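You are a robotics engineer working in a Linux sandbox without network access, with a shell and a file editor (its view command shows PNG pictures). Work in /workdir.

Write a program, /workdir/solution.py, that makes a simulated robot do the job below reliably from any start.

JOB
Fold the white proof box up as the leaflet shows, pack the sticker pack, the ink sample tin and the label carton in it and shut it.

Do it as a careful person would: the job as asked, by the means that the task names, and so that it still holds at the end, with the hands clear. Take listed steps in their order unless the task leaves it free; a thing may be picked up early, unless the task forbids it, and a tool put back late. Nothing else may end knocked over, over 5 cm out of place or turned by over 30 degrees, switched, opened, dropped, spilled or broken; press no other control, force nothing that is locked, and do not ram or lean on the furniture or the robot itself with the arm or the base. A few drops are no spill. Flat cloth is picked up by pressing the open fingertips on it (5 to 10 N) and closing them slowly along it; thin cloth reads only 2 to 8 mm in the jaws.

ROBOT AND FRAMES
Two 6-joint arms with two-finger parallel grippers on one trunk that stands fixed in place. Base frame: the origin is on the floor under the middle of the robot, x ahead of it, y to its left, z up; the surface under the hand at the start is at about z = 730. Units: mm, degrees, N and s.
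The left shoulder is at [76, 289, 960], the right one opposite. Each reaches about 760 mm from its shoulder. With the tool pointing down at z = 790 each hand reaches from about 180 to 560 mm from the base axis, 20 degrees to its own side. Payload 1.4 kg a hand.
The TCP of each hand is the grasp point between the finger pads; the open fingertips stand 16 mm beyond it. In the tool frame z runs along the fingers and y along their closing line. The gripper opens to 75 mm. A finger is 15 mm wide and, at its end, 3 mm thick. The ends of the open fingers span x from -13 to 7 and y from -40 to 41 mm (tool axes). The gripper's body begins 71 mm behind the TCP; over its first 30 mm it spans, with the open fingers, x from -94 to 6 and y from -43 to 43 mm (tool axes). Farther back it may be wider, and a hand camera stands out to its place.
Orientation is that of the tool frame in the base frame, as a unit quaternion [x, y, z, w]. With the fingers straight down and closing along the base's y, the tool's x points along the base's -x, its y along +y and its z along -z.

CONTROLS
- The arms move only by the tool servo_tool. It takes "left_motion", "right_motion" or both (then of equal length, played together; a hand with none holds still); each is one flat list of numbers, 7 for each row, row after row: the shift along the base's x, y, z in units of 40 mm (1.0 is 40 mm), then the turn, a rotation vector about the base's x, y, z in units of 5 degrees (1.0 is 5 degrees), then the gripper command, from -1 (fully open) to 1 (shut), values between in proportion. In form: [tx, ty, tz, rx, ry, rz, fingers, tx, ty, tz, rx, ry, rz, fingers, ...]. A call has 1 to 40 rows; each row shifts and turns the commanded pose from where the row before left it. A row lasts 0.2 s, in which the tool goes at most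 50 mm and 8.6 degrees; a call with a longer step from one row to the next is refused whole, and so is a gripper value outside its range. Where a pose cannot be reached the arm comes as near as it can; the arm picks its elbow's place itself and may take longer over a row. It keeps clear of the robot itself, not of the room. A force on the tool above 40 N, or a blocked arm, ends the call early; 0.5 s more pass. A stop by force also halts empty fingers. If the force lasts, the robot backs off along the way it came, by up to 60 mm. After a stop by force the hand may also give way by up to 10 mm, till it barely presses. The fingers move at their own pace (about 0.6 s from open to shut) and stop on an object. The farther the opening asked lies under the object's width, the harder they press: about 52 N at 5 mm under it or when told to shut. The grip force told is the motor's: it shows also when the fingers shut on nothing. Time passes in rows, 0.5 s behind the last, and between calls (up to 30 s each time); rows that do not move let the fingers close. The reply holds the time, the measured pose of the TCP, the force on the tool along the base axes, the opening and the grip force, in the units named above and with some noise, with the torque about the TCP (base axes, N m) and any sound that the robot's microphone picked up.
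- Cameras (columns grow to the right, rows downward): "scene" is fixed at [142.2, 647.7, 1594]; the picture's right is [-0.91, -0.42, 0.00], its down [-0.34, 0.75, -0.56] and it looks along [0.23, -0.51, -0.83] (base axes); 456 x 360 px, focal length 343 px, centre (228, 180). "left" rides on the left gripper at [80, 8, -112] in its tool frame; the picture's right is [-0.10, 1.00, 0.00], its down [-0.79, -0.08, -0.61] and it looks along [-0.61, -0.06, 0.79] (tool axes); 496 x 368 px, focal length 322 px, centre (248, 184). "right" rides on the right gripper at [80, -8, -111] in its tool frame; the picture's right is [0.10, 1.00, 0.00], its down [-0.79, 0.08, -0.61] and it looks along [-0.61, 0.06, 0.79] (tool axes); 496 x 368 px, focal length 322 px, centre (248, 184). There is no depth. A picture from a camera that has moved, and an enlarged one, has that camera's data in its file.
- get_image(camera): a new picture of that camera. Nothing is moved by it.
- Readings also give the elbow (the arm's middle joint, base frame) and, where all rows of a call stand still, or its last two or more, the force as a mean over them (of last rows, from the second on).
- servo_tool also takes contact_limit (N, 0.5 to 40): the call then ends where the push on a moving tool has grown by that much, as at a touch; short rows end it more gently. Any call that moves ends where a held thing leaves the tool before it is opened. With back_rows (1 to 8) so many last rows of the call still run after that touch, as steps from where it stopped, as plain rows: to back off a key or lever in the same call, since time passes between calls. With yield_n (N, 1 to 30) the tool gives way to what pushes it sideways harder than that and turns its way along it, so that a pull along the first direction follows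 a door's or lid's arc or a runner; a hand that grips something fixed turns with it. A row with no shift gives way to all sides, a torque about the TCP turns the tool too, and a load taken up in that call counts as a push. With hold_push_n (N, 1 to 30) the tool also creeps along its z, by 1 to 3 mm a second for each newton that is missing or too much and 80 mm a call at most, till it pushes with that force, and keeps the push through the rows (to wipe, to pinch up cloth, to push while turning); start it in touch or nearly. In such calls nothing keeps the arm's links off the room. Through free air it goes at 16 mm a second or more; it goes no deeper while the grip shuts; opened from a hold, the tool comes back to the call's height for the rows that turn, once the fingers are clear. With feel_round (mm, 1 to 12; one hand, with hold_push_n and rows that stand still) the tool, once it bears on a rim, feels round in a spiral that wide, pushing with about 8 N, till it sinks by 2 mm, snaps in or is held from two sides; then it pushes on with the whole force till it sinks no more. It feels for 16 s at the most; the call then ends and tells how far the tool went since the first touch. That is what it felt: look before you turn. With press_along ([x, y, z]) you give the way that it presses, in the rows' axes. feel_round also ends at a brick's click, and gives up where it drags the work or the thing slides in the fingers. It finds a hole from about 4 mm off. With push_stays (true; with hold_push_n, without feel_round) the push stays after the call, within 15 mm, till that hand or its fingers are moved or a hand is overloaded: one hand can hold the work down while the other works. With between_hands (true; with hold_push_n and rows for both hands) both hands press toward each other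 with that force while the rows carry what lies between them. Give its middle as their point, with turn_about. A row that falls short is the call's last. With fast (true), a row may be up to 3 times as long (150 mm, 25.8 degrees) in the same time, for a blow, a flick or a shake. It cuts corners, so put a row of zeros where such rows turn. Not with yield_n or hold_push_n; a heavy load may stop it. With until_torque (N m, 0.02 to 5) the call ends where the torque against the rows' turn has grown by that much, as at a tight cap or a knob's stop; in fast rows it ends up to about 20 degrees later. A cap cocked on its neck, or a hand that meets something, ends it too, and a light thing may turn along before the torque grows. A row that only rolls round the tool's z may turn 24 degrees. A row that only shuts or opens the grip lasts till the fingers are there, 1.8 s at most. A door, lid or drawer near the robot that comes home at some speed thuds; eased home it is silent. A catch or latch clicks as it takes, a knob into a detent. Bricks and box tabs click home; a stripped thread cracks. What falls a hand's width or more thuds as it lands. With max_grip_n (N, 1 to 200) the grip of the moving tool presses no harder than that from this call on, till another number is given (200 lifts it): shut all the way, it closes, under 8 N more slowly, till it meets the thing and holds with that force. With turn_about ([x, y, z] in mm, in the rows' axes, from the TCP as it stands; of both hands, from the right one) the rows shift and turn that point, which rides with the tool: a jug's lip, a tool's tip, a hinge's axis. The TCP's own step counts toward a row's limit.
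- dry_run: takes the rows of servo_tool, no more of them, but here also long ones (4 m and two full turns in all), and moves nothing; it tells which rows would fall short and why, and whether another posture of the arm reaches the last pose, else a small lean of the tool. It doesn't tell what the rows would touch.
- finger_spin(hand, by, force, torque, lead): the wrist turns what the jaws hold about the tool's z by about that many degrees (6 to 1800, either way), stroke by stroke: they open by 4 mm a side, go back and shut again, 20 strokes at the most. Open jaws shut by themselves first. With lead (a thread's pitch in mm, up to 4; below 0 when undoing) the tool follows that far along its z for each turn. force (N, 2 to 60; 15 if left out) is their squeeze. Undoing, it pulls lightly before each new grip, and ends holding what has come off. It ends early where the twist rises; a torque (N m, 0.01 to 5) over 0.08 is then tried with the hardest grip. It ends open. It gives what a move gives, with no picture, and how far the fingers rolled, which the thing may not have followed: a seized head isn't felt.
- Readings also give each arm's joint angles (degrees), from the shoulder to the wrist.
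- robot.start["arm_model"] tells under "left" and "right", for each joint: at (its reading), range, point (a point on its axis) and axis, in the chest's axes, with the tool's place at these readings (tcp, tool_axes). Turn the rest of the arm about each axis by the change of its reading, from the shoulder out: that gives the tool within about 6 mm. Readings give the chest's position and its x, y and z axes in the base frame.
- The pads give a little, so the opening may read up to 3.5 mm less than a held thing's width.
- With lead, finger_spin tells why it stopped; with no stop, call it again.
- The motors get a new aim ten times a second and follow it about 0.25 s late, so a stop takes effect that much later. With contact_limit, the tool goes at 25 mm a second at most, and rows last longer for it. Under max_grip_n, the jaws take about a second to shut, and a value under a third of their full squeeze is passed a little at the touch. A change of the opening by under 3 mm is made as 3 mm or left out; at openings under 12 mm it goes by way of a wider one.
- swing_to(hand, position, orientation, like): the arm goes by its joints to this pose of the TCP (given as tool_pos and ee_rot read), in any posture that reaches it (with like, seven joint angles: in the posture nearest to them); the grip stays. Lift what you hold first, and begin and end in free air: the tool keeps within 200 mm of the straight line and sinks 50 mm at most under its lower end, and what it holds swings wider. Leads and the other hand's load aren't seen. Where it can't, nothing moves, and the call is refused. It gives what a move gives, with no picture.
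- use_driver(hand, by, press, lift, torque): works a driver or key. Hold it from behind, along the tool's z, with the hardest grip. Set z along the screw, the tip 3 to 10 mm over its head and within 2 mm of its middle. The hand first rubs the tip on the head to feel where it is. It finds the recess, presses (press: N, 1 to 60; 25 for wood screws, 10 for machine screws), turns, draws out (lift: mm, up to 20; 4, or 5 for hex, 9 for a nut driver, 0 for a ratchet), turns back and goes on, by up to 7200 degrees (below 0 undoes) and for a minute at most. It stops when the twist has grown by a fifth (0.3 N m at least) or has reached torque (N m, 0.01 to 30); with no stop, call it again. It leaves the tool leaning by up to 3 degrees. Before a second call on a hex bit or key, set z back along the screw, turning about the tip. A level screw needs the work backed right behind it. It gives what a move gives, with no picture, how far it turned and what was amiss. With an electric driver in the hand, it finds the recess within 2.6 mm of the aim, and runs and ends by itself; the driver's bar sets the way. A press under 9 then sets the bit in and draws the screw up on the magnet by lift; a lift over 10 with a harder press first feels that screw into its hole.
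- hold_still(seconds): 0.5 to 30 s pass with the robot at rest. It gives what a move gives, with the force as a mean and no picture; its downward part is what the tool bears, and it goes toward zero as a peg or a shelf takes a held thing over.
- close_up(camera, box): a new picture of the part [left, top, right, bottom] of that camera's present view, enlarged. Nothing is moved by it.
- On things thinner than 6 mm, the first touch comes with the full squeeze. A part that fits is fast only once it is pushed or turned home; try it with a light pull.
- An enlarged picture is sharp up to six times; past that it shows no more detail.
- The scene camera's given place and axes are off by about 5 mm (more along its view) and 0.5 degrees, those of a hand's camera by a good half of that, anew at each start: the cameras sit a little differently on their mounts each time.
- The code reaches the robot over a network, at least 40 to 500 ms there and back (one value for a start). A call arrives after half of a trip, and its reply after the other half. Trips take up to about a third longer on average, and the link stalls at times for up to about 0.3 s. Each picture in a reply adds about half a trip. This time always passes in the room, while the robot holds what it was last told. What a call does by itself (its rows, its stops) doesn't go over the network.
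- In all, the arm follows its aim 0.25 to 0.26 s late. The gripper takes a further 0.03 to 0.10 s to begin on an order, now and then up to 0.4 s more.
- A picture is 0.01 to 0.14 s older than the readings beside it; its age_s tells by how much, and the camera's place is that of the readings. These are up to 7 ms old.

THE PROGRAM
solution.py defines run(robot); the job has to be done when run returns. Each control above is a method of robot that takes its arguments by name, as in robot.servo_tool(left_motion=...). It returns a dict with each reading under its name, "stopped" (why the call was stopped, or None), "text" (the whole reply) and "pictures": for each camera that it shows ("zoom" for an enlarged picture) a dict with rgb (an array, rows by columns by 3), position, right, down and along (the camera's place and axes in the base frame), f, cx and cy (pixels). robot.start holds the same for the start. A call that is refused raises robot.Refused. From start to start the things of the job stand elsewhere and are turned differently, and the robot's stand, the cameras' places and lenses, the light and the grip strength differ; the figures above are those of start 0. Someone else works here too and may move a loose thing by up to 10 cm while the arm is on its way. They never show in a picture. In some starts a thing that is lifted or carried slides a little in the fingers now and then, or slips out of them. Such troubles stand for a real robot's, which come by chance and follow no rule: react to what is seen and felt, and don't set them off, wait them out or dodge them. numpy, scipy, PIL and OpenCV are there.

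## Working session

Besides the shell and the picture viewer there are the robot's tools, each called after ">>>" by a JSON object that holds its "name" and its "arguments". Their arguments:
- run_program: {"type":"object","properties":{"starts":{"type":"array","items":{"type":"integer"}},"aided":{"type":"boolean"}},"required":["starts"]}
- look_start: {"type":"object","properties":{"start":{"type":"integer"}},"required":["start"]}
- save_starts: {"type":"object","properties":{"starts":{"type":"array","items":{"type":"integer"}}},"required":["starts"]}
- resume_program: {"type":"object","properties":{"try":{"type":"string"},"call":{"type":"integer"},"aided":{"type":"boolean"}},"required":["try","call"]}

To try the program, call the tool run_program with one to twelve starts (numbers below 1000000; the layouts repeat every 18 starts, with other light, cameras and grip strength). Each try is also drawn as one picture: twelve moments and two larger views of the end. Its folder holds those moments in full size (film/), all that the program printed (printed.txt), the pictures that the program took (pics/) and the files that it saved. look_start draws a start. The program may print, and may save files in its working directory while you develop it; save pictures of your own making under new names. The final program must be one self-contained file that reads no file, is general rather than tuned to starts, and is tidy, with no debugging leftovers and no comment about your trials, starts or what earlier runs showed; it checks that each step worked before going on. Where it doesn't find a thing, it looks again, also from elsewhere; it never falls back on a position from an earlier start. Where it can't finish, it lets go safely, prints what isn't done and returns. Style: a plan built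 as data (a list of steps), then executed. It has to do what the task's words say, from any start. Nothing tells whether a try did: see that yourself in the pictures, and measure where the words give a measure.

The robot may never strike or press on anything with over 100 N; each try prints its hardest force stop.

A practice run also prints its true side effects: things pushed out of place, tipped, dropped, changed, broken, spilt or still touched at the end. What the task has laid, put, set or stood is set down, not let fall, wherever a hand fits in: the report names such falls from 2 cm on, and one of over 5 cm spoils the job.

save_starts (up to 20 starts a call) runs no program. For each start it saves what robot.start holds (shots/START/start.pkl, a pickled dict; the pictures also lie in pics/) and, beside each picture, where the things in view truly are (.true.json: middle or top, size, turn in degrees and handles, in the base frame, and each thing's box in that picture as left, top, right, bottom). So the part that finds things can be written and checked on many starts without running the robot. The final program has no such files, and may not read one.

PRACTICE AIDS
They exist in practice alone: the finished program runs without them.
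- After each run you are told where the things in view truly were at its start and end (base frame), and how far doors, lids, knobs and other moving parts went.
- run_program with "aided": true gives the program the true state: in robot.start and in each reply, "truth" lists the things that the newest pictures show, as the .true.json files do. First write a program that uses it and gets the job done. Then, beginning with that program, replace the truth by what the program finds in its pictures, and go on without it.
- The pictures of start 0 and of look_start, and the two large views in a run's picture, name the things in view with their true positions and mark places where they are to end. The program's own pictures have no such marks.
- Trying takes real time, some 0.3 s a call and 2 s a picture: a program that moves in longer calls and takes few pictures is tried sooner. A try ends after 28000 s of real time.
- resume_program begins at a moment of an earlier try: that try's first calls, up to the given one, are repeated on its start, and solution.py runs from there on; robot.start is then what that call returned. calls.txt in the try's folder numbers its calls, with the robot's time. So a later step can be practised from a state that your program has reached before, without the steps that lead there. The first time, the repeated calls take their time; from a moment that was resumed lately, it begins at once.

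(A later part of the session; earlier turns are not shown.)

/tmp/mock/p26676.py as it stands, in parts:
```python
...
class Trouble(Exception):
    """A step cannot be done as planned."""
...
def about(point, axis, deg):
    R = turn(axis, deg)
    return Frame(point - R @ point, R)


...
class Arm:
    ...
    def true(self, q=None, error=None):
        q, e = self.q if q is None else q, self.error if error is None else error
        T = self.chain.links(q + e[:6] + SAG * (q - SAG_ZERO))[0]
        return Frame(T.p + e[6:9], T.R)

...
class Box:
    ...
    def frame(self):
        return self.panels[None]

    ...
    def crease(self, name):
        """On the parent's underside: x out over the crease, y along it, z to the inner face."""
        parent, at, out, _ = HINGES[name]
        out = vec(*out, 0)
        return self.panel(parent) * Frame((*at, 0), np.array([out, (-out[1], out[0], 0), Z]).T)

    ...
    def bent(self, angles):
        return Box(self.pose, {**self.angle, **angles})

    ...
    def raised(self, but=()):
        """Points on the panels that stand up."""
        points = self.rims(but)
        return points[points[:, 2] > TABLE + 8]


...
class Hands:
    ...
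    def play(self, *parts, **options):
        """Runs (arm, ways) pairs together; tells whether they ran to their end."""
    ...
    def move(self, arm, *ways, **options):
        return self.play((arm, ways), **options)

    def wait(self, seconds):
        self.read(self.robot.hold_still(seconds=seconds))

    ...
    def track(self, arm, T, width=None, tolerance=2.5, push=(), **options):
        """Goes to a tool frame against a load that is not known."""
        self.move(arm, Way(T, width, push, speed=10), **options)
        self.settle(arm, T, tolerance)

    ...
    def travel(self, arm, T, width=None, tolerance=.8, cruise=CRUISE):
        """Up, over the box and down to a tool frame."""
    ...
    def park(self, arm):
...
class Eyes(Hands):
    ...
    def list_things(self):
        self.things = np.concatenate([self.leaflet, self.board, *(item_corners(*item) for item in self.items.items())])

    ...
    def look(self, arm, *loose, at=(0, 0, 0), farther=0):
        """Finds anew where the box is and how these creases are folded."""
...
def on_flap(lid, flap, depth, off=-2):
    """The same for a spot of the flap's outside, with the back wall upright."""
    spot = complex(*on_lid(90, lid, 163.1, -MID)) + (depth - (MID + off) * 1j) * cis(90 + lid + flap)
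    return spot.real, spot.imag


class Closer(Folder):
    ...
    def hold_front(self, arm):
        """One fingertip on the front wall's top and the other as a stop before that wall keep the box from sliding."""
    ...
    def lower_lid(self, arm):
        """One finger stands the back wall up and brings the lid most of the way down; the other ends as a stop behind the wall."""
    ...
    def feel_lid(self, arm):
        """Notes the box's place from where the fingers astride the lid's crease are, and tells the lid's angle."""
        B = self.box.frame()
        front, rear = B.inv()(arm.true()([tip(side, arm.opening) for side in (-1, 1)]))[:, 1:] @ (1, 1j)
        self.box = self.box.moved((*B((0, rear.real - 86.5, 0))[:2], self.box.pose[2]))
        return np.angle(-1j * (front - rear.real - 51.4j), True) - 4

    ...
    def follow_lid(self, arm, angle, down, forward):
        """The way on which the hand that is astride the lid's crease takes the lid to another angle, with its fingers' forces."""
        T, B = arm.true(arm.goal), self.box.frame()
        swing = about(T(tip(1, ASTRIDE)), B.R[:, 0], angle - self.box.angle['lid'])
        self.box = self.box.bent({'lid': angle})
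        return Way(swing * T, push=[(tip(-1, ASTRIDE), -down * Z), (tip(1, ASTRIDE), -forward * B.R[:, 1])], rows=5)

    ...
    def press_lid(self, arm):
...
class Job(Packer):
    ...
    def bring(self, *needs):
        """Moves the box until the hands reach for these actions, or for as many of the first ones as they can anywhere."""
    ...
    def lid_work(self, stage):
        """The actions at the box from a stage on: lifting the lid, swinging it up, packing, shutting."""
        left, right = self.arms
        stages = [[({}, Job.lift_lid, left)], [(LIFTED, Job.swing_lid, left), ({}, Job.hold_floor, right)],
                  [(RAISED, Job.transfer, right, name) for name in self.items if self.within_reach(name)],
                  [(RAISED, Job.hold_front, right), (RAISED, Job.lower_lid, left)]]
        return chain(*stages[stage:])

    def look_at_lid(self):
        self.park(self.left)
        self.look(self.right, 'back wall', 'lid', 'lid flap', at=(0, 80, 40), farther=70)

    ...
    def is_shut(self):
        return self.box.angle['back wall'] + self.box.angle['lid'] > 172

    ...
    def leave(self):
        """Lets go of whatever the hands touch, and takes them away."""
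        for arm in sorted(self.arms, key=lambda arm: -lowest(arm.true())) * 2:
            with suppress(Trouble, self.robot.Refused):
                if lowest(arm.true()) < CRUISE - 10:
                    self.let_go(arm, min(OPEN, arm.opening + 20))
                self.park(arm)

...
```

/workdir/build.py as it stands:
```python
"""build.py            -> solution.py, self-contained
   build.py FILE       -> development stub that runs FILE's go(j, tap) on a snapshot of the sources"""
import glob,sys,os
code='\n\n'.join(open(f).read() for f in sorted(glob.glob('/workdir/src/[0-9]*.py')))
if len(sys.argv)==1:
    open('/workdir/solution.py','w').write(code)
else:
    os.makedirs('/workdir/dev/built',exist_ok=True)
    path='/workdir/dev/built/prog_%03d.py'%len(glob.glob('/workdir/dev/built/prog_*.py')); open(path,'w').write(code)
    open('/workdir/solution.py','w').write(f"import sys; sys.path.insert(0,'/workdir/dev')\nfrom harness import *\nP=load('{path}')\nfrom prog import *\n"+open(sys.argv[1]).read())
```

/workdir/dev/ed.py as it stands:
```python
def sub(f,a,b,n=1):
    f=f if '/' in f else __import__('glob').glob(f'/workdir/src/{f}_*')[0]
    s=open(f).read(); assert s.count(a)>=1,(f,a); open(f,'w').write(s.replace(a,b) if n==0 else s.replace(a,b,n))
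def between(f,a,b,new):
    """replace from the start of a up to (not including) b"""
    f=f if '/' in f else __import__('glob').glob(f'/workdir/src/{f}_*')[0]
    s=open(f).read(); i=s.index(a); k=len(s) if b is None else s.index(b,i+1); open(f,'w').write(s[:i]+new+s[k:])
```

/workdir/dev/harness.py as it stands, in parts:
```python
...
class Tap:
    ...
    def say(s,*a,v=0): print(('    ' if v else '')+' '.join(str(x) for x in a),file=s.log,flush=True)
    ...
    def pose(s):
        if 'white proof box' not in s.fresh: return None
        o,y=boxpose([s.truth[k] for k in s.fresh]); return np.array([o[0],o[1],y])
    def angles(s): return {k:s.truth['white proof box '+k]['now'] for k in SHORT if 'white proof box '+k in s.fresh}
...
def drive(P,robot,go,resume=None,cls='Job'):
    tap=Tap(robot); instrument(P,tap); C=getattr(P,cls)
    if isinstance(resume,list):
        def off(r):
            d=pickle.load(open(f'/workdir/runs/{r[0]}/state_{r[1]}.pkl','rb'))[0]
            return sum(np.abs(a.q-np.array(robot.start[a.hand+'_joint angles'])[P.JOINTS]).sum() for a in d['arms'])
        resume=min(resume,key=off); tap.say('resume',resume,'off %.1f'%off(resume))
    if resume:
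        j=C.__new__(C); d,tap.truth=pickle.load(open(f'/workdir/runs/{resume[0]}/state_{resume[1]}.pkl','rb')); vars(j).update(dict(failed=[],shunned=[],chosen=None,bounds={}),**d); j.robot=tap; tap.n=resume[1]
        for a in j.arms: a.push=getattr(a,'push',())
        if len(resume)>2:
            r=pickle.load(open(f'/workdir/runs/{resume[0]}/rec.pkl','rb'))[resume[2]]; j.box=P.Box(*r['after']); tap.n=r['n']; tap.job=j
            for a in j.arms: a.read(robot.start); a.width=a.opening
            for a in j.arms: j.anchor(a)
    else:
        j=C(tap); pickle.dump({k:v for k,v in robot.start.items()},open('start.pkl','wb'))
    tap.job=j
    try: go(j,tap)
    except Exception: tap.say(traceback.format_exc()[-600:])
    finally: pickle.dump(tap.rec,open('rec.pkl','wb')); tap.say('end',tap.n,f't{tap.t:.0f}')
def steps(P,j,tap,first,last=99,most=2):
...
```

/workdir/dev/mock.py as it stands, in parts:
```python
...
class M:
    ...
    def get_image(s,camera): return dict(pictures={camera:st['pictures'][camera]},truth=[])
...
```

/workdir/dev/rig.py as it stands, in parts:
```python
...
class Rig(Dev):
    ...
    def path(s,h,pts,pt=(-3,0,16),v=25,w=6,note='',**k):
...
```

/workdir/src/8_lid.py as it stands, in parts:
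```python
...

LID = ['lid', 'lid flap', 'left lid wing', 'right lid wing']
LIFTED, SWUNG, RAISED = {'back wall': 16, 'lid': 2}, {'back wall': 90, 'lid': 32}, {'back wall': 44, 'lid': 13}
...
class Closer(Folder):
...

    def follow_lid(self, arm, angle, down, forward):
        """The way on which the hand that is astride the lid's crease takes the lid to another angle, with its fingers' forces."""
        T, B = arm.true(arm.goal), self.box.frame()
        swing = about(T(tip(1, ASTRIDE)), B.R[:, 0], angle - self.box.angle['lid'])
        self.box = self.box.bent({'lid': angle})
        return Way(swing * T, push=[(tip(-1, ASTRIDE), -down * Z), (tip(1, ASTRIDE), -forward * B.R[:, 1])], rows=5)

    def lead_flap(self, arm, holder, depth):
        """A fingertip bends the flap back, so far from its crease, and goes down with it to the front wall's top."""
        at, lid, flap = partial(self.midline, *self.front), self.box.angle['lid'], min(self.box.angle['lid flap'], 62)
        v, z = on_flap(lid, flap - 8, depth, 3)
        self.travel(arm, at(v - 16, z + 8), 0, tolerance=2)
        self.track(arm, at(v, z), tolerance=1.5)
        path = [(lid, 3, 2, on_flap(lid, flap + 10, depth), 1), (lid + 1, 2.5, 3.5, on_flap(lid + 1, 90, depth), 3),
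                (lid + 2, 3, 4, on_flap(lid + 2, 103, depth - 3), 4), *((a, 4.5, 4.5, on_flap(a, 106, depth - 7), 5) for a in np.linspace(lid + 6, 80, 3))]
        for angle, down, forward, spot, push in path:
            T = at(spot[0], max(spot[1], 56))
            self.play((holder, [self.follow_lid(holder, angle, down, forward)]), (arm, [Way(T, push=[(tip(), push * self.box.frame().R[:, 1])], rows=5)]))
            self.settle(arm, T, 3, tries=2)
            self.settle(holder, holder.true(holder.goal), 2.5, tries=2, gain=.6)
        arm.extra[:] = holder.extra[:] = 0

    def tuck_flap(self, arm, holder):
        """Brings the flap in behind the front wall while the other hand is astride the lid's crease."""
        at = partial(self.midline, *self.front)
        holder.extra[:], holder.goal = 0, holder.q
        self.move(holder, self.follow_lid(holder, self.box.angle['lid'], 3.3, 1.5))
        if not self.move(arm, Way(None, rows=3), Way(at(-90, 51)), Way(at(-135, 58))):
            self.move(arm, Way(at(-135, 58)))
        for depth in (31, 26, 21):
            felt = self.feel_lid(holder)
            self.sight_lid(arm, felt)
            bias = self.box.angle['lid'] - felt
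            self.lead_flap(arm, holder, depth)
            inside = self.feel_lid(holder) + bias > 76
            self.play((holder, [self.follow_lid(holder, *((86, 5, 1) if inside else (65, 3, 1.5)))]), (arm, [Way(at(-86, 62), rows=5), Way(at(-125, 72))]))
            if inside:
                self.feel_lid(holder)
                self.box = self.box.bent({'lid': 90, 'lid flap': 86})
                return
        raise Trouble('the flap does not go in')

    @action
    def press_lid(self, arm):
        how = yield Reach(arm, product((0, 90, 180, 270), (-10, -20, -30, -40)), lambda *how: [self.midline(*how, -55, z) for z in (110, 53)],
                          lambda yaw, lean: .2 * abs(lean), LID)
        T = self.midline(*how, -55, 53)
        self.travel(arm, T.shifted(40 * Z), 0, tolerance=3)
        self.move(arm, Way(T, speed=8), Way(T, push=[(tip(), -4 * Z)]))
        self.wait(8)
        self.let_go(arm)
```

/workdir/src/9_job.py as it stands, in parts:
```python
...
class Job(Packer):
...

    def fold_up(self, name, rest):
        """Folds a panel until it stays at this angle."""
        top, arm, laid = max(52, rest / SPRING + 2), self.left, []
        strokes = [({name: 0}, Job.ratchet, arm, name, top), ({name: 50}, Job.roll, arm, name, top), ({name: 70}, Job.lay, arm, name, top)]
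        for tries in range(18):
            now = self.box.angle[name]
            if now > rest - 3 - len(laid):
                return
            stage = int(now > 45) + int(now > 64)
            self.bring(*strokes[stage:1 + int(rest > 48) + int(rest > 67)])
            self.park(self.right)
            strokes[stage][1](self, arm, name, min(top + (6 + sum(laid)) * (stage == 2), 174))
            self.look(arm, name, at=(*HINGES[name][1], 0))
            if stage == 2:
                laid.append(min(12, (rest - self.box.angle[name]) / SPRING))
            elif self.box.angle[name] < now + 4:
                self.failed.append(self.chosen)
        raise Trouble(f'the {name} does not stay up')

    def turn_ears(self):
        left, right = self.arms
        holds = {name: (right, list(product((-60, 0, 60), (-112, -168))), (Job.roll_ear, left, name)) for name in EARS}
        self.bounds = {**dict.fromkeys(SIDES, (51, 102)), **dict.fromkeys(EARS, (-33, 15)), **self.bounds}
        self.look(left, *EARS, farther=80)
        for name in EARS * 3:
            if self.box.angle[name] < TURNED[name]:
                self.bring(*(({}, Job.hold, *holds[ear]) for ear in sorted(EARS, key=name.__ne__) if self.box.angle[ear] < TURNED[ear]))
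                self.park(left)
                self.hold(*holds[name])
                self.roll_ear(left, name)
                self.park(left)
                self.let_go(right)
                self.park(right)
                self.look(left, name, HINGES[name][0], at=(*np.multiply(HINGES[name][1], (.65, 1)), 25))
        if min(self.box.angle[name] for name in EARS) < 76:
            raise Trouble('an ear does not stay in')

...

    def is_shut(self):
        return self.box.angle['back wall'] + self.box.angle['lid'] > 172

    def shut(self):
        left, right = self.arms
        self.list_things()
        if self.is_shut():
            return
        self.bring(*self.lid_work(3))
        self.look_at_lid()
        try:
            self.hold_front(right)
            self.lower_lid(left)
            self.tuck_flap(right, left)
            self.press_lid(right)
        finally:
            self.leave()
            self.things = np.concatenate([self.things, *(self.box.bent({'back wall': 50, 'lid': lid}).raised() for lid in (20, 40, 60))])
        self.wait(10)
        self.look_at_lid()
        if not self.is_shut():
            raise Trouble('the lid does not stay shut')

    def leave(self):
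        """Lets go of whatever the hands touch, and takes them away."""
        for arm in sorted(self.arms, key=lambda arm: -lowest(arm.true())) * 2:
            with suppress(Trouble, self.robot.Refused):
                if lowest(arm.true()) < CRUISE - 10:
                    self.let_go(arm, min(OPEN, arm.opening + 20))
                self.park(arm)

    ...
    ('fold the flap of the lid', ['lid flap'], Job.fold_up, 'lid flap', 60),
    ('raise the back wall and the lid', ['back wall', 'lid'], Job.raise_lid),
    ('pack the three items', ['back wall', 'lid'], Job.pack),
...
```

```bash
cd /workdir && sed -i 's/dict(failed=\[\],shunned=\[\],/dict(failed=[],setbacks=0,shunned=[],/' dev/harness.py dev/off.py && cat > dev/x_shut2.py <<'E'
def run(robot): drive(P,robot,go,[('111_start151',989),('111_start161',1000),('110_start136',1077),('111_start151',1096),('111_start153',N153),('111_start149',N149)])
def go(j,tap):
    settle,sight_lid,tuck=Job.settle,Job.sight_lid,Job.tuck_flap
    def note(j,what):
        tap.get_image(camera='right'); A=tap.angles(); B=j.box.frame().inv(); l,r=j.arms; e=tap.pose()
        e='' if e is None else 'e%.0f'%(e+j.gauge-j.box.pose)[1]
        f,b,R=B(l.true()(tip(-1,l.opening)))[1:],B(l.true()(tip(1,l.opening)))[1:],B(r.true()(tip()))[1:]
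        W,L,F=(A.get(k,np.nan) for k in('back wall','lid','lid flap'))
        end=86.5+1.5j+49.9*cis(W)+163.1*cis(W+L)
        tap.say(f'# {what} f{f[0]:.0f},{f[1]:.0f} r{b[0]:.0f} {e} R{R[0]:.0f},{R[1]:.0f} d{(end.imag-R[1])/-sin(W+L+F):.0f} lid{j.box.angle["lid"]:.0f} W{W:.0f} T{W+L-90:.0f} F{F:.0f}')
    def settle2(j,arm,*p,**k):
        settle(j,arm,*p,**k)
        if k.get('gain')==.6: note(j,'')
    def sight2(j,arm,*p):
        try: return sight_lid(j,arm,*p)
        finally: note(j,f'SIGHT fl{j.box.angle["lid flap"]:.0f}')
    Job.settle,Job.sight_lid=settle2,sight2
    steps(P,j,tap,10); note(j,'END')
E
for r in 153 149; do n=$(awk '$1=="=="&&$4==9{print $2}' runs/111_start$r/log.txt); sed -i "s/N$r/$n/" dev/x_shut2.py; done; head -1 dev/x_shut2.py
python3 - <<'E'
import sys; sys.path.insert(0,'dev')
from ed import *
sub('8',"""        path = [(lid, 3, 2, on_flap(lid, flap + 10, depth), 1), (lid + 1, 2.5, 3.5, on_flap(lid + 1, 90, depth), 3),
                (lid + 2, 3, 4, on_flap(lid + 2, 103, depth - 3), 4), *((a, 4.5, 4.5, on_flap(a, 106, depth - 7), 5) for a in np.linspace(lid + 6, 80, 3))]""",
"""        path = [(lid, 2.5, 2.5, on_flap(lid, flap + 10, depth), 1), (lid, 2, 4.5, on_flap(lid, 90, depth), 3),
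                (lid + 1, 2, 6, on_flap(lid + 1, 103, depth - 1), 4), *((a, 4, 6, on_flap(a, 106, depth - 5), 5) for a in np.linspace(lid + 6, 80, 3))]""")
sub('8',"for depth in (31, 26, 21):","for depth in (33, 29, 25):")
E
python3 build.py dev/x_shut2.py
```

```text
def run(robot): drive(P,robot,go,[('111_start151',989),('111_start161',1000),('110_start136',1077),('111_start151',1096),('111_start153',1061),('111_start149',1270)])
```

>>> {"name": "resume_program", "arguments": {"try": "111_start151", "call": 989, "aided": true}}

```text
start 151: the program ran to its end; ended at 2294 s after 95 calls; force stops 1, the hardest at 40 N; side effects: none; picture: runs/112_start151/film.png
truly, at the start (base frame, mm): white proof box middle [381.0, 82.0, 731.0], turned -11.0 degrees; sticker pack middle [390.0, -270.0, 749.0], turned 167.0 degrees; white proof box inside top [381.0, 84.0, 733.0], turned -11.0 degrees; ink sample tin middle [361.0, -353.0, 753.0], turned 164.0 degrees; label carton middle [344.0, -442.0, 752.0], turned 160.0 degrees; white proof box left front ear middle [245.0, -6.0, 731.0], turned to -0.0 degrees (shut 90.0, open 0.0); white proof box front wall middle [359.0, -28.0, 731.0], turned to -0.0 degrees (shut 90.0, open 0.0); white proof box wall top middle [354.0, -55.0, 731.0], turned to -0.0 degrees (shut 90.0, open 0.0); white proof box left side middle [266.0, 105.0, 731.0], turned to 0.0 degrees (shut 90.0, open 0.0); white proof box inner wall middle [348.0, -83.0, 731.0], turned to -0.0 degrees (shut 90.0, open 0.0); white proof box right front ear middle [474.0, -51.0, 731.0], turned to -0.0 degrees (shut 90.0, open 0.0); white proof box left back ear middle [288.0, 214.0, 731.0], turned to 0.0 degrees (shut 90.0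, open 0.0); proofs board middle [364.0, -359.0, 737.0], turned 164.0 degrees; white proof box right side middle [495.0, 60.0, 731.0], turned to 0.0 degrees (shut 90.0, open 0.0); white proof box back wall middle [402.0, 192.0, 731.0], turned to -0.0 degrees (shut 90.0, open 0.0); white proof box right back ear middle [517.0, 169.0, 731.0], turned to 0.0 degrees (shut 90.0, open 0.0)
truly, at the end (base frame, mm): white proof box middle [380.0, 86.0, 731.0], turned 6.0 degrees; sticker pack middle [365.0, 54.0, 743.0], turned -173.0 degrees; white proof box inside top [380.0, 88.0, 733.0], turned 6.0 degrees; proofs board middle [364.0, -359.0, 737.0], turned 164.0 degrees; white proof box back wall middle [371.0, 173.0, 757.0], turned to 87.7 degrees (shut 90.0, open 0.0); white proof box left back ear middle [308.0, 162.0, 756.0], turned to 89.9 degrees (shut 90.0, open 0.0); white proof box left front ear middle [328.0, -4.0, 756.0], turned to 89.6 degrees (shut 90.0, open 0.0); white proof box wall top middle [389.0, 3.0, 782.0], turned to 88.9 degrees (shut 90.0, open 0.0); white proof box front wall middle [390.0, 0.0, 757.0], turned to 89.4 degrees (shut 90.0, open 0.0); white proof box inner wall middle [389.0, 7.0, 757.0], turned to 90.3 degrees (shut 90.0, open 0.0); white proof box right front ear middle [451.0, 10.0, 756.0], turned to 89.6 degrees (shut 90.0, open 0.0); white proof box lid middle [380.0, 93.0, 778.0], turned to 94.5 degrees (shut 90.0, open 0.0); white proof box left lid wing middle [295.0, 81.0, 759.0], turned to 95.6 degrees (shut 90.0, open 0.0); white proof box left side middle [289.0, 76.0, 757.0], turned to 90.2 degrees (shut 90.0, open 0.0); white proof box right lid wing middle [464.0, 100.0, 759.0], turned to 97.0 degrees (shut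 90.0, open 0.0); white proof box right side middle [471.0, 96.0, 757.0], turned to 90.9 degrees (shut 90.0, open 0.0)
truly, parts that move: white proof box left front ear turns from 90 (shut) to 0 (open) degrees: -0 at the start, -14.7 to 151.5 on the way, 89.6 at the end; white proof box front wall turns from 90 (shut) to 0 (open) degrees: -0 at the start, -1.1 to 93.6 on the way, 89.4 at the end; white proof box wall top turns from 90 (shut) to 0 (open) degrees: -0 at the start, -0.3 to 90.3 on the way, 88.9 at the end; white proof box left side turns from 90 (shut) to 0 (open) degrees: 0 at the start, 0 to 141.7 on the way, 90.2 at the end; white proof box inner wall turns from 90 (shut) to 0 (open) degrees: -0 at the start, -0 to 124.6 on the way, 90.3 at the end; white proof box right front ear turns from 90 (shut) to 0 (open) degrees: -0 at the start, -17.4 to 150.8 on the way, 89.6 at the end; white proof box left back ear turns from 90 (shut) to 0 (open) degrees: 0 at the start, -14.7 to 157.4 on the way, 89.9 at the end; white proof box right side turns from 90 (shut) to 0 (open) degrees: 0 at the start, 0 to 143.8 on the way, 90.9 at the end
```

```bash
cd /workdir && cat > dev/h.sh <<'E'
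#!/bin/bash
# h.sh RUN...  the '#' notes of runs, in one line each
for r in "$@"; do for d in /workdir/runs/${r}_*; do echo "$(basename $d): $(grep -h '^#\|PRINT\|Error' $d/log.txt | sed 's/^# */|/' | tr '\n' ' ')"; done; done
E
bash dev/h.sh 112
```

```text
112_start151: |SIGHT fl66 f50,66 r86 e-1 R-85,254 d-206 lid66 W90 T66 F65 |f49,67 r85 e-1 R-84,94 d32 lid66 W90 T66 F71 |f47,68 r84 e-2 R-74,88 d34 lid66 W90 T65 F95 |f45,69 r81 e-5 R-68,82 d43 lid67 W90 T63 F110 |f44,65 r82 e-5 R-68,71 d39 lid72 W90 T69 F115 |f43,62 r83 e-5 R-69,63 d37 lid76 W90 T73 F114 |f43,59 r84 e-5 R-69,56 d35 lid80 W90 T76 F116 |END f359,156 r422 e-8 R-415,182 d-138 lid87 W88 T92 F85 
```

>>> {"name": "resume_program", "arguments": {"try": "111_start161", "call": 1000, "aided": true}}

```text
start 161: the program ran to its end; ended at 2117 s after 132 calls; force stops 0; side effects: none; picture: runs/113_start161/film.png
truly, at the start (base frame, mm): white proof box middle [283.0, 120.0, 731.0], turned -15.0 degrees; sticker pack middle [351.0, -342.0, 749.0], turned 24.0 degrees; white proof box inside top [284.0, 121.0, 733.0], turned -15.0 degrees; ink sample tin middle [324.0, -258.0, 753.0], turned 21.0 degrees; label carton middle [283.0, -177.0, 752.0], turned 17.0 degrees; white proof box front wall middle [255.0, 11.0, 731.0], turned to -0.0 degrees (shut 90.0, open 0.0); white proof box wall top middle [248.0, -16.0, 731.0], turned to -0.0 degrees (shut 90.0, open 0.0); proofs board middle [318.0, -255.0, 737.0], turned 21.0 degrees; white proof box inner wall middle [241.0, -43.0, 731.0], turned to -0.0 degrees (shut 90.0, open 0.0); white proof box right front ear middle [368.0, -19.0, 731.0], turned to -0.0 degrees (shut 90.0, open 0.0); white proof box right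 side middle [396.0, 90.0, 731.0], turned to 0.0 degrees (shut 90.0, open 0.0); white proof box left side middle [170.0, 149.0, 731.0], turned to -0.0 degrees (shut 90.0, open 0.0); white proof box back wall middle [311.0, 228.0, 731.0], turned to -0.0 degrees (shut 90.0, open 0.0); white proof box right back ear middle [424.0, 198.0, 731.0], turned to 0.0 degrees (shut 90.0, open 0.0); white proof box left back ear middle [199.0, 256.0, 731.0], turned to 0.0 degrees (shut 90.0, open 0.0); white proof box lid middle [338.0, 331.0, 731.0], turned to 0.0 degrees (shut 90.0, open 0.0)
truly, at the end (base frame, mm): white proof box middle [383.0, 27.0, 731.0], turned 7.0 degrees; white proof box inside top [382.0, 29.0, 733.0], turned 7.0 degrees; ink sample tin middle [425.0, 66.0, 747.0], turned -30.0 degrees; label carton middle [344.0, 53.0, 746.0], turned 7.0 degrees; proofs board middle [318.0, -255.0, 737.0], turned 21.0 degrees; white proof box wall top middle [392.0, -56.0, 782.0], turned to 88.6 degrees (shut 90.0, open 0.0); white proof box front wall middle [393.0, -59.0, 757.0], turned to 89.4 degrees (shut 90.0, open 0.0); white proof box inner wall middle [392.0, -52.0, 757.0], turned to 90.6 degrees (shut 90.0, open 0.0); white proof box lid flap middle [391.0, -48.0, 755.0], turned to 85.2 degrees (shut 90.0, open 0.0); white proof box right front ear middle [454.0, -49.0, 756.0], turned to 89.6 degrees (shut 90.0, open 0.0); white proof box left side middle [292.0, 16.0, 757.0], turned to 90.4 degrees (shut 90.0, open 0.0); white proof box left lid wing middle [297.0, 21.0, 759.0], turned to 94.8 degrees (shut 90.0, open 0.0); white proof box lid middle [382.0, 34.0, 778.0], turned to 94.5 degrees (shut 90.0, open 0.0); white proof box back wall middle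 [373.0, 114.0, 757.0], turned to 87.7 degrees (shut 90.0, open 0.0); white proof box right back ear middle [436.0, 117.0, 756.0], turned to 90.0 degrees (shut 90.0, open 0.0); white proof box right lid wing middle [466.0, 41.0, 759.0], turned to 97.5 degrees (shut 90.0, open 0.0)
truly, parts that move: white proof box front wall turns from 90 (shut) to 0 (open) degrees: -0 at the start, -2.6 to 93.2 on the way, 89.4 at the end; white proof box wall top turns from 90 (shut) to 0 (open) degrees: -0 at the start, -0.4 to 90.1 on the way, 88.6 at the end; white proof box inner wall turns from 90 (shut) to 0 (open) degrees: -0 at the start, -0 to 126.6 on the way, 90.6 at the end; white proof box right front ear turns from 90 (shut) to 0 (open) degrees: -0 at the start, -21.7 to 151.2 on the way, 89.6 at the end; white proof box right side turns from 90 (shut) to 0 (open) degrees: 0 at the start, 0 to 143.9 on the way, 91.3 at the end; white proof box left side turns from 90 (shut) to 0 (open) degrees: -0 at the start, -0 to 140.8 on the way, 90.4 at the end; white proof box back wall turns from 90 (shut) to 0 (open) degrees: -0 at the start, -0.8 to 90.6 on the way, 87.7 at the end; white proof box right back ear turns from 90 (shut) to 0 (open) degrees: 0 at the start, -21.7 to 155.4 on the way, 90 at the end
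```

```bash
cd /workdir && bash dev/h.sh 113
```

```text
113_start161: |SIGHT fl62 f50,67 r86 e1 R-82,255 d-235 lid64 W90 T64 F60 |f49,67 r85 e-0 R-82,100 d32 lid64 W90 T65 F67 |f47,68 r84 e-1 R-74,96 d31 lid64 W90 T64 F85 |f43,71 r79 e-6 R-66,87 d46 lid65 W90 T60 F113 |f42,69 r80 e-7 R-66,78 d51 lid70 W91 T62 F112 |f41,64 r81 e-7 R-70,63 d50 lid75 W91 T68 F112 |f40,62 r82 e-7 R-72,55 d50 lid80 W91 T71 F111 |SIGHT fl62 f50,69 r86 e-6 R-82,253 d-205 lid62 W85 T62 F66 |f54,66 r92 e-6 R-76,110 d27 lid62 W85 T62 F68 |f52,68 r89 e-4 R-69,105 d27 lid62 W84 T63 F81 |f52,69 r89 e-2 R-63,101 d30 lid63 W84 T62 F96 |f49,65 r89 e-2 R-66,91 d22 lid68 W85 T68 F101 |f49,59 r91 e-0 R-72,72 d22 lid74 W86 T75 F87 |f49,52 r92 e3 R-71,52 d10 lid80 W87 T86 F90 |END f433,154 r497 e2 R-342,184 d-139 lid96 W88 T92 F85 
```

```bash
cd /workdir && python3 - <<'E'
import sys; sys.path.insert(0,'dev')
from ed import *
between('8',"    def follow_lid(","    @action\n    def press_lid",'''    def steer_lid(self, holder, angle, down, forward, *parts):
        """The hand astride the lid's crease takes the lid to another angle, with these forces on its fingers, while the other hand goes its ways."""
        T, B = holder.true(holder.goal), self.box.frame()
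        T = about(T(tip(1, ASTRIDE)), B.R[:, 0], angle - self.box.angle['lid']) * T
        self.box = self.box.bent({'lid': angle})
        self.play((holder, [Way(T, push=[(tip(-1, ASTRIDE), -down * Z), (tip(1, ASTRIDE), -forward * B.R[:, 1])], rows=5)]), *parts)
        self.settle(holder, T, 1.3, tries=2, gain=.6)

    def lead_flap(self, arm, holder, depth):
        """A fingertip bends the flap back, so far from its crease, and goes down with it to the front wall's top; tells how far the lid has come."""
        at, lid, flap = partial(self.midline, *self.front), self.box.angle['lid'], min(self.box.angle['lid flap'], 62)
        bias = lid - self.feel_lid(holder)
        v, z = on_flap(lid, flap - 8, depth, 3)
        self.travel(arm, at(v - 16, z + 8), 0, tolerance=2)
        self.track(arm, at(v, z), tolerance=1.5)
        for angle, bend in (*((lid, bend) for bend in np.arange(103, flap + 4, -10)[::-1]), *((angle, 106) for angle in np.linspace(lid + 4, 80, 4))):
            astray, push = self.feel_lid(holder) + bias - self.box.angle['lid'], 4 * (bend - flap) / (103 - flap)
            v, z = on_flap(angle + astray, bend, depth - .4 * (angle - lid))
            T = at(v, max(z, 56))
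            self.steer_lid(holder, angle, 2.6 + .12 * (angle - lid), 1.5 + .8 * push, (arm, [Way(T, push=[(tip(), push * self.box.frame().R[:, 1])], rows=5)]))
            self.settle(arm, T, 3, tries=2)
        arm.extra[:] = holder.extra[:] = 0
        return self.feel_lid(holder) + bias

    def tuck_flap(self, arm, holder):
        """Brings the flap in behind the front wall while the other hand is astride the lid's crease."""
        at = partial(self.midline, *self.front)
        holder.extra[:], holder.goal = 0, holder.q
        self.steer_lid(holder, self.box.angle['lid'], 3.3, 1.5)
        if not self.move(arm, Way(None, rows=3), Way(at(-90, 51)), Way(at(-135, 58))):
            self.move(arm, Way(at(-135, 58)))
        away = (arm, [Way(at(-86, 62), rows=5), Way(at(-125, 72))])
        for depth in (31, 27, 31):
            self.sight_lid(arm, self.feel_lid(holder))
            if self.lead_flap(arm, holder, depth) > 76:
                self.steer_lid(holder, 86, 5, 1, away)
                self.feel_lid(holder)
                self.box = self.box.bent({'lid': 90, 'lid flap': 86})
                return
            self.steer_lid(holder, 63, 2.5, 2.5, away)
        raise Trouble('the flap does not go in')

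''')
between('9',"    def is_shut(self):","    def leave(self):",'''    def is_shut(self):
        return self.box.angle['back wall'] + self.box.angle['lid'] > 172

    def close_lid(self):
        left, right = self.arms
        self.list_things()
        self.bring(*self.lid_work(3))
        self.look_at_lid()
        try:
            self.hold_front(right)
            self.lower_lid(left)
            self.tuck_flap(right, left)
            self.press_lid(right)
        finally:
            self.leave()
            self.things = np.concatenate([self.things, *(self.box.bent({'back wall': 50, 'lid': lid}).raised() for lid in (20, 40, 60))])
        self.wait(10)
        self.look_at_lid()

    def shut(self):
        for _ in range(3):
            if not self.is_shut():
                self.close_lid()
        if not self.is_shut():
            raise Trouble('the lid does not stay shut')

''')
between('9',"    def fold_up(self","    def turn_ears",'''    def look_at(self, name):
        self.look(self.left, name, at=(*HINGES[name][1], 0))

    def fold_up(self, name, rest):
        """Folds a panel until it stays at this angle."""
        top, arm, laid, stage = max(52, rest / SPRING + 2), self.left, [], 0
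        strokes = [({name: 0}, Job.ratchet, arm, name, top), ({name: 50}, Job.roll, arm, name, top), ({name: 72}, Job.lay, arm, name, top)]
        for _ in range(18):
            now = self.box.angle[name]
            if now > rest - 3 - min(len(laid), 3):
                return
            stage = int(now > 45) + int(now > (64 if stage else 73))
            self.bring(*strokes[stage:1 + int(rest > 48) + int(rest > 67)])
            self.park(self.right)
            strokes[stage][1](self, arm, name, min(top + (6 + sum(laid)) * (stage == 2), 174))
            self.look_at(name)
            if stage == 2:
                laid.append(min(12, (rest - self.box.angle[name]) / SPRING))
            if self.box.angle[name] < now + 4:
                self.failed.append(self.chosen)
        raise Trouble(f'the {name} does not stay up')

    def check_wings(self):
        """A wing that has been pushed outward would catch on a side wall, and is folded again."""
        for name in WINGS:
            self.look_at(name)
            if self.box.angle[name] < 88:
                self.fold_up(name, 94)

''')
sub('9',"""    ('raise the back wall""","""    ('see that both wings still stand', WINGS, Job.check_wings),
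    ('raise the back wall""")
sub('8',"LID = ['lid', 'lid flap', 'left lid wing', 'right lid wing']","WINGS = ['left lid wing', 'right lid wing']\nLID = ['lid', 'lid flap', *WINGS]")
E
sed -i 's/steps(P,j,tap,10)/steps(P,j,tap,11)/' dev/x_shut2.py; python3 build.py dev/x_shut2.py
```

```text
(no output)
```

>>> {"name": "resume_program", "arguments": {"try": "111_start161", "call": 1000, "aided": true}}

```text
start 161: the program ran to its end; ended at 2084 s after 100 calls; force stops 0; side effects: none; picture: runs/114_start161/film.png
truly, at the start (base frame, mm): white proof box middle [283.0, 120.0, 731.0], turned -15.0 degrees; sticker pack middle [351.0, -342.0, 749.0], turned 24.0 degrees; white proof box inside top [284.0, 121.0, 733.0], turned -15.0 degrees; ink sample tin middle [324.0, -258.0, 753.0], turned 21.0 degrees; label carton middle [283.0, -177.0, 752.0], turned 17.0 degrees; white proof box front wall middle [255.0, 11.0, 731.0], turned to -0.0 degrees (shut 90.0, open 0.0); white proof box wall top middle [248.0, -16.0, 731.0], turned to -0.0 degrees (shut 90.0, open 0.0); proofs board middle [318.0, -255.0, 737.0], turned 21.0 degrees; white proof box inner wall middle [241.0, -43.0, 731.0], turned to -0.0 degrees (shut 90.0, open 0.0); white proof box right front ear middle [368.0, -19.0, 731.0], turned to -0.0 degrees (shut 90.0, open 0.0); white proof box right side middle [396.0, 90.0, 731.0], turned to 0.0 degrees (shut 90.0, open 0.0); white proof box left side middle [170.0, 149.0, 731.0], turned to -0.0 degrees (shut 90.0, open 0.0); white proof box back wall middle [311.0, 228.0, 731.0], turned to -0.0 degrees (shut 90.0, open 0.0); white proof box right back ear middle [424.0, 198.0, 731.0], turned to 0.0 degrees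 (shut 90.0, open 0.0); white proof box left back ear middle [199.0, 256.0, 731.0], turned to 0.0 degrees (shut 90.0, open 0.0); white proof box lid middle [338.0, 331.0, 731.0], turned to 0.0 degrees (shut 90.0, open 0.0)
truly, at the end (base frame, mm): white proof box inside top [381.0, 31.0, 733.0], turned 6.0 degrees; proofs board middle [318.0, -255.0, 737.0], turned 21.0 degrees; white proof box wall top middle [391.0, -54.0, 782.0], turned to 88.5 degrees (shut 90.0, open 0.0); white proof box front wall middle [391.0, -57.0, 757.0], turned to 89.4 degrees (shut 90.0, open 0.0); white proof box lid flap middle [390.0, -46.0, 754.0], turned to 85.2 degrees (shut 90.0, open 0.0); white proof box left side middle [290.0, 19.0, 757.0], turned to 90.2 degrees (shut 90.0, open 0.0); white proof box left lid wing middle [296.0, 24.0, 759.0], turned to 95.6 degrees (shut 90.0, open 0.0); white proof box lid middle [380.0, 36.0, 778.0], turned to 94.5 degrees (shut 90.0, open 0.0); white proof box back wall middle [371.0, 116.0, 757.0], turned to 87.8 degrees (shut 90.0, open 0.0); white proof box right side middle [472.0, 39.0, 757.0], turned to 91.2 degrees (shut 90.0, open 0.0)
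truly, parts that move: white proof box front wall turns from 90 (shut) to 0 (open) degrees: -0 at the start, -0 to 90.5 on the way, 89.4 at the end; white proof box wall top turns from 90 (shut) to 0 (open) degrees: -0 at the start, -0 to 88.7 on the way, 88.5 at the end; white proof box inner wall turns from 90 (shut) to 0 (open) degrees: -0 at the start, -0 to 90.7 on the way, 90.7 at the end; white proof box right front ear turns from 90 (shut) to 0 (open) degrees: -0 at the start, -0 to -0 on the way, -0 at the end; white proof box right side turns from 90 (shut) to 0 (open) degrees: 0 at the start, 0 to 91.4 on the way, 91.2 at the end; white proof box left side turns from 90 (shut) to 0 (open) degrees: -0 at the start, -0 to 90.4 on the way, 90.2 at the end; white proof box back wall turns from 90 (shut) to 0 (open) degrees: -0 at the start, -0 to 91.3 on the way, 87.8 at the end; white proof box right back ear turns from 90 (shut) to 0 (open) degrees: 0 at the start, 0 to 110.6 on the way, 91.9 at the end
```

>>> {"name": "resume_program", "arguments": {"try": "111_start151", "call": 989, "aided": true}}

```text
start 151: the program ran to its end; ended at 2300 s after 100 calls; force stops 0; side effects: none; picture: runs/115_start151/film.png
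truly, at the start (base frame, mm): white proof box middle [381.0, 82.0, 731.0], turned -11.0 degrees; sticker pack middle [390.0, -270.0, 749.0], turned 167.0 degrees; white proof box inside top [381.0, 84.0, 733.0], turned -11.0 degrees; ink sample tin middle [361.0, -353.0, 753.0], turned 164.0 degrees; label carton middle [344.0, -442.0, 752.0], turned 160.0 degrees; white proof box left front ear middle [245.0, -6.0, 731.0], turned to -0.0 degrees (shut 90.0, open 0.0); white proof box front wall middle [359.0, -28.0, 731.0], turned to -0.0 degrees (shut 90.0, open 0.0); white proof box wall top middle [354.0, -55.0, 731.0], turned to -0.0 degrees (shut 90.0, open 0.0); white proof box left side middle [266.0, 105.0, 731.0], turned to 0.0 degrees (shut 90.0, open 0.0); white proof box inner wall middle [348.0, -83.0, 731.0], turned to -0.0 degrees (shut 90.0, open 0.0); white proof box right front ear middle [474.0, -51.0, 731.0], turned to -0.0 degrees (shut 90.0, open 0.0); white proof box left back ear middle [288.0, 214.0, 731.0], turned to 0.0 degrees (shut 90.0, open 0.0); proofs board middle [364.0, -359.0, 737.0], turned 164.0 degrees; white proof box right side middle [495.0, 60.0, 731.0], turned to 0.0 degrees (shut 90.0, open 0.0); white proof box back wall middle [402.0, 192.0, 731.0], turned to -0.0 degrees (shut 90.0, open 0.0); white proof box right back ear middle [517.0, 169.0, 731.0], turned to 0.0 degrees (shut 90.0, open 0.0)
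truly, at the end (base frame, mm): proofs board middle [364.0, -359.0, 737.0], turned 164.0 degrees; white proof box back wall middle [372.0, 178.0, 757.0], turned to 87.7 degrees (shut 90.0, open 0.0); white proof box wall top middle [390.0, 7.0, 782.0], turned to 88.9 degrees (shut 90.0, open 0.0); white proof box front wall middle [390.0, 4.0, 757.0], turned to 89.4 degrees (shut 90.0, open 0.0); white proof box lid flap middle [389.0, 16.0, 754.0], turned to 85.1 degrees (shut 90.0, open 0.0); white proof box lid middle [380.0, 98.0, 778.0], turned to 94.6 degrees (shut 90.0, open 0.0); white proof box left side middle [290.0, 81.0, 757.0], turned to 90.2 degrees (shut 90.0, open 0.0)
truly, parts that move: white proof box left front ear turns from 90 (shut) to 0 (open) degrees: -0 at the start, -0 to 89.6 on the way, 89.6 at the end; white proof box front wall turns from 90 (shut) to 0 (open) degrees: -0 at the start, -0 to 89.4 on the way, 89.4 at the end; white proof box wall top turns from 90 (shut) to 0 (open) degrees: -0 at the start, -0 to 88.9 on the way, 88.9 at the end; white proof box left side turns from 90 (shut) to 0 (open) degrees: 0 at the start, 0 to 90.3 on the way, 90.2 at the end; white proof box inner wall turns from 90 (shut) to 0 (open) degrees: -0 at the start, -0 to 90.3 on the way, 90.3 at the end; white proof box right front ear turns from 90 (shut) to 0 (open) degrees: -0 at the start, -0 to -0 on the way, -0 at the end; white proof box left back ear turns from 90 (shut) to 0 (open) degrees: 0 at the start, 0 to 90.2 on the way, 89.7 at the end; white proof box right side turns from 90 (shut) to 0 (open) degrees: 0 at the start, 0 to 90.9 on the way, 90.9 at the end
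```

```bash
cd /workdir && bash dev/h.sh 114 115
```

```text
114_start161: |f47,62 r85 e-0 R-86,36 d107 lid67 W91 T71 F60 |SIGHT fl61 f49,62 r86 e0 R-82,256 d-234 lid70 W91 T70 F59 |f48,63 r85 e-0 R-85,84 d30 lid70 W91 T70 F66 |f49,63 r86 e1 R-80,83 d30 lid70 W91 T70 F74 |f49,64 r86 e2 R-75,82 d29 lid70 W91 T70 F86 |f49,64 r86 e2 R-69,84 d25 lid70 W91 T70 F97 |f48,61 r87 e2 R-68,72 d26 lid74 W91 T73 F106 |f48,59 r87 e2 R-69,66 d24 lid76 W91 T76 F107 |f47,57 r87 e2 R-70,56 d24 lid78 W91 T80 F108 |f46,55 r86 e1 R-70,51 d25 lid80 W91 T81 F108 |f47,49 r89 e1 R-121,70 d-26 lid86 W90 T92 F88 |END f429,155 r493 e2 R-343,186 d-141 lid95 W88 T92 F85 
115_start151: |f48,65 r84 e-2 R-86,36 d113 lid67 W90 T68 F65 |SIGHT fl65 f50,65 r86 e-0 R-84,254 d-206 lid68 W90 T68 F65 |f49,66 r86 e-1 R-83,95 d29 lid68 W90 T67 F68 |f50,66 r87 e0 R-77,92 d28 lid68 W90 T67 F79 |f50,67 r86 e0 R-71,92 d26 lid68 W90 T66 F92 |f50,67 r86 e0 R-67,89 d31 lid68 W90 T65 F102 |f49,64 r86 e1 R-66,78 d30 lid72 W90 T70 F109 |f48,62 r87 e1 R-70,74 d24 lid75 W90 T73 F105 |f47,60 r87 e1 R-70,64 d27 lid77 W90 T76 F106 |f46,59 r87 e0 R-71,59 d26 lid80 W90 T78 F106 |f47,50 r89 e0 R-122,71 d-23 lid86 W89 T91 F88 |END f354,154 r417 e-11 R-423,185 d-140 lid85 W88 T92 F85 
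```

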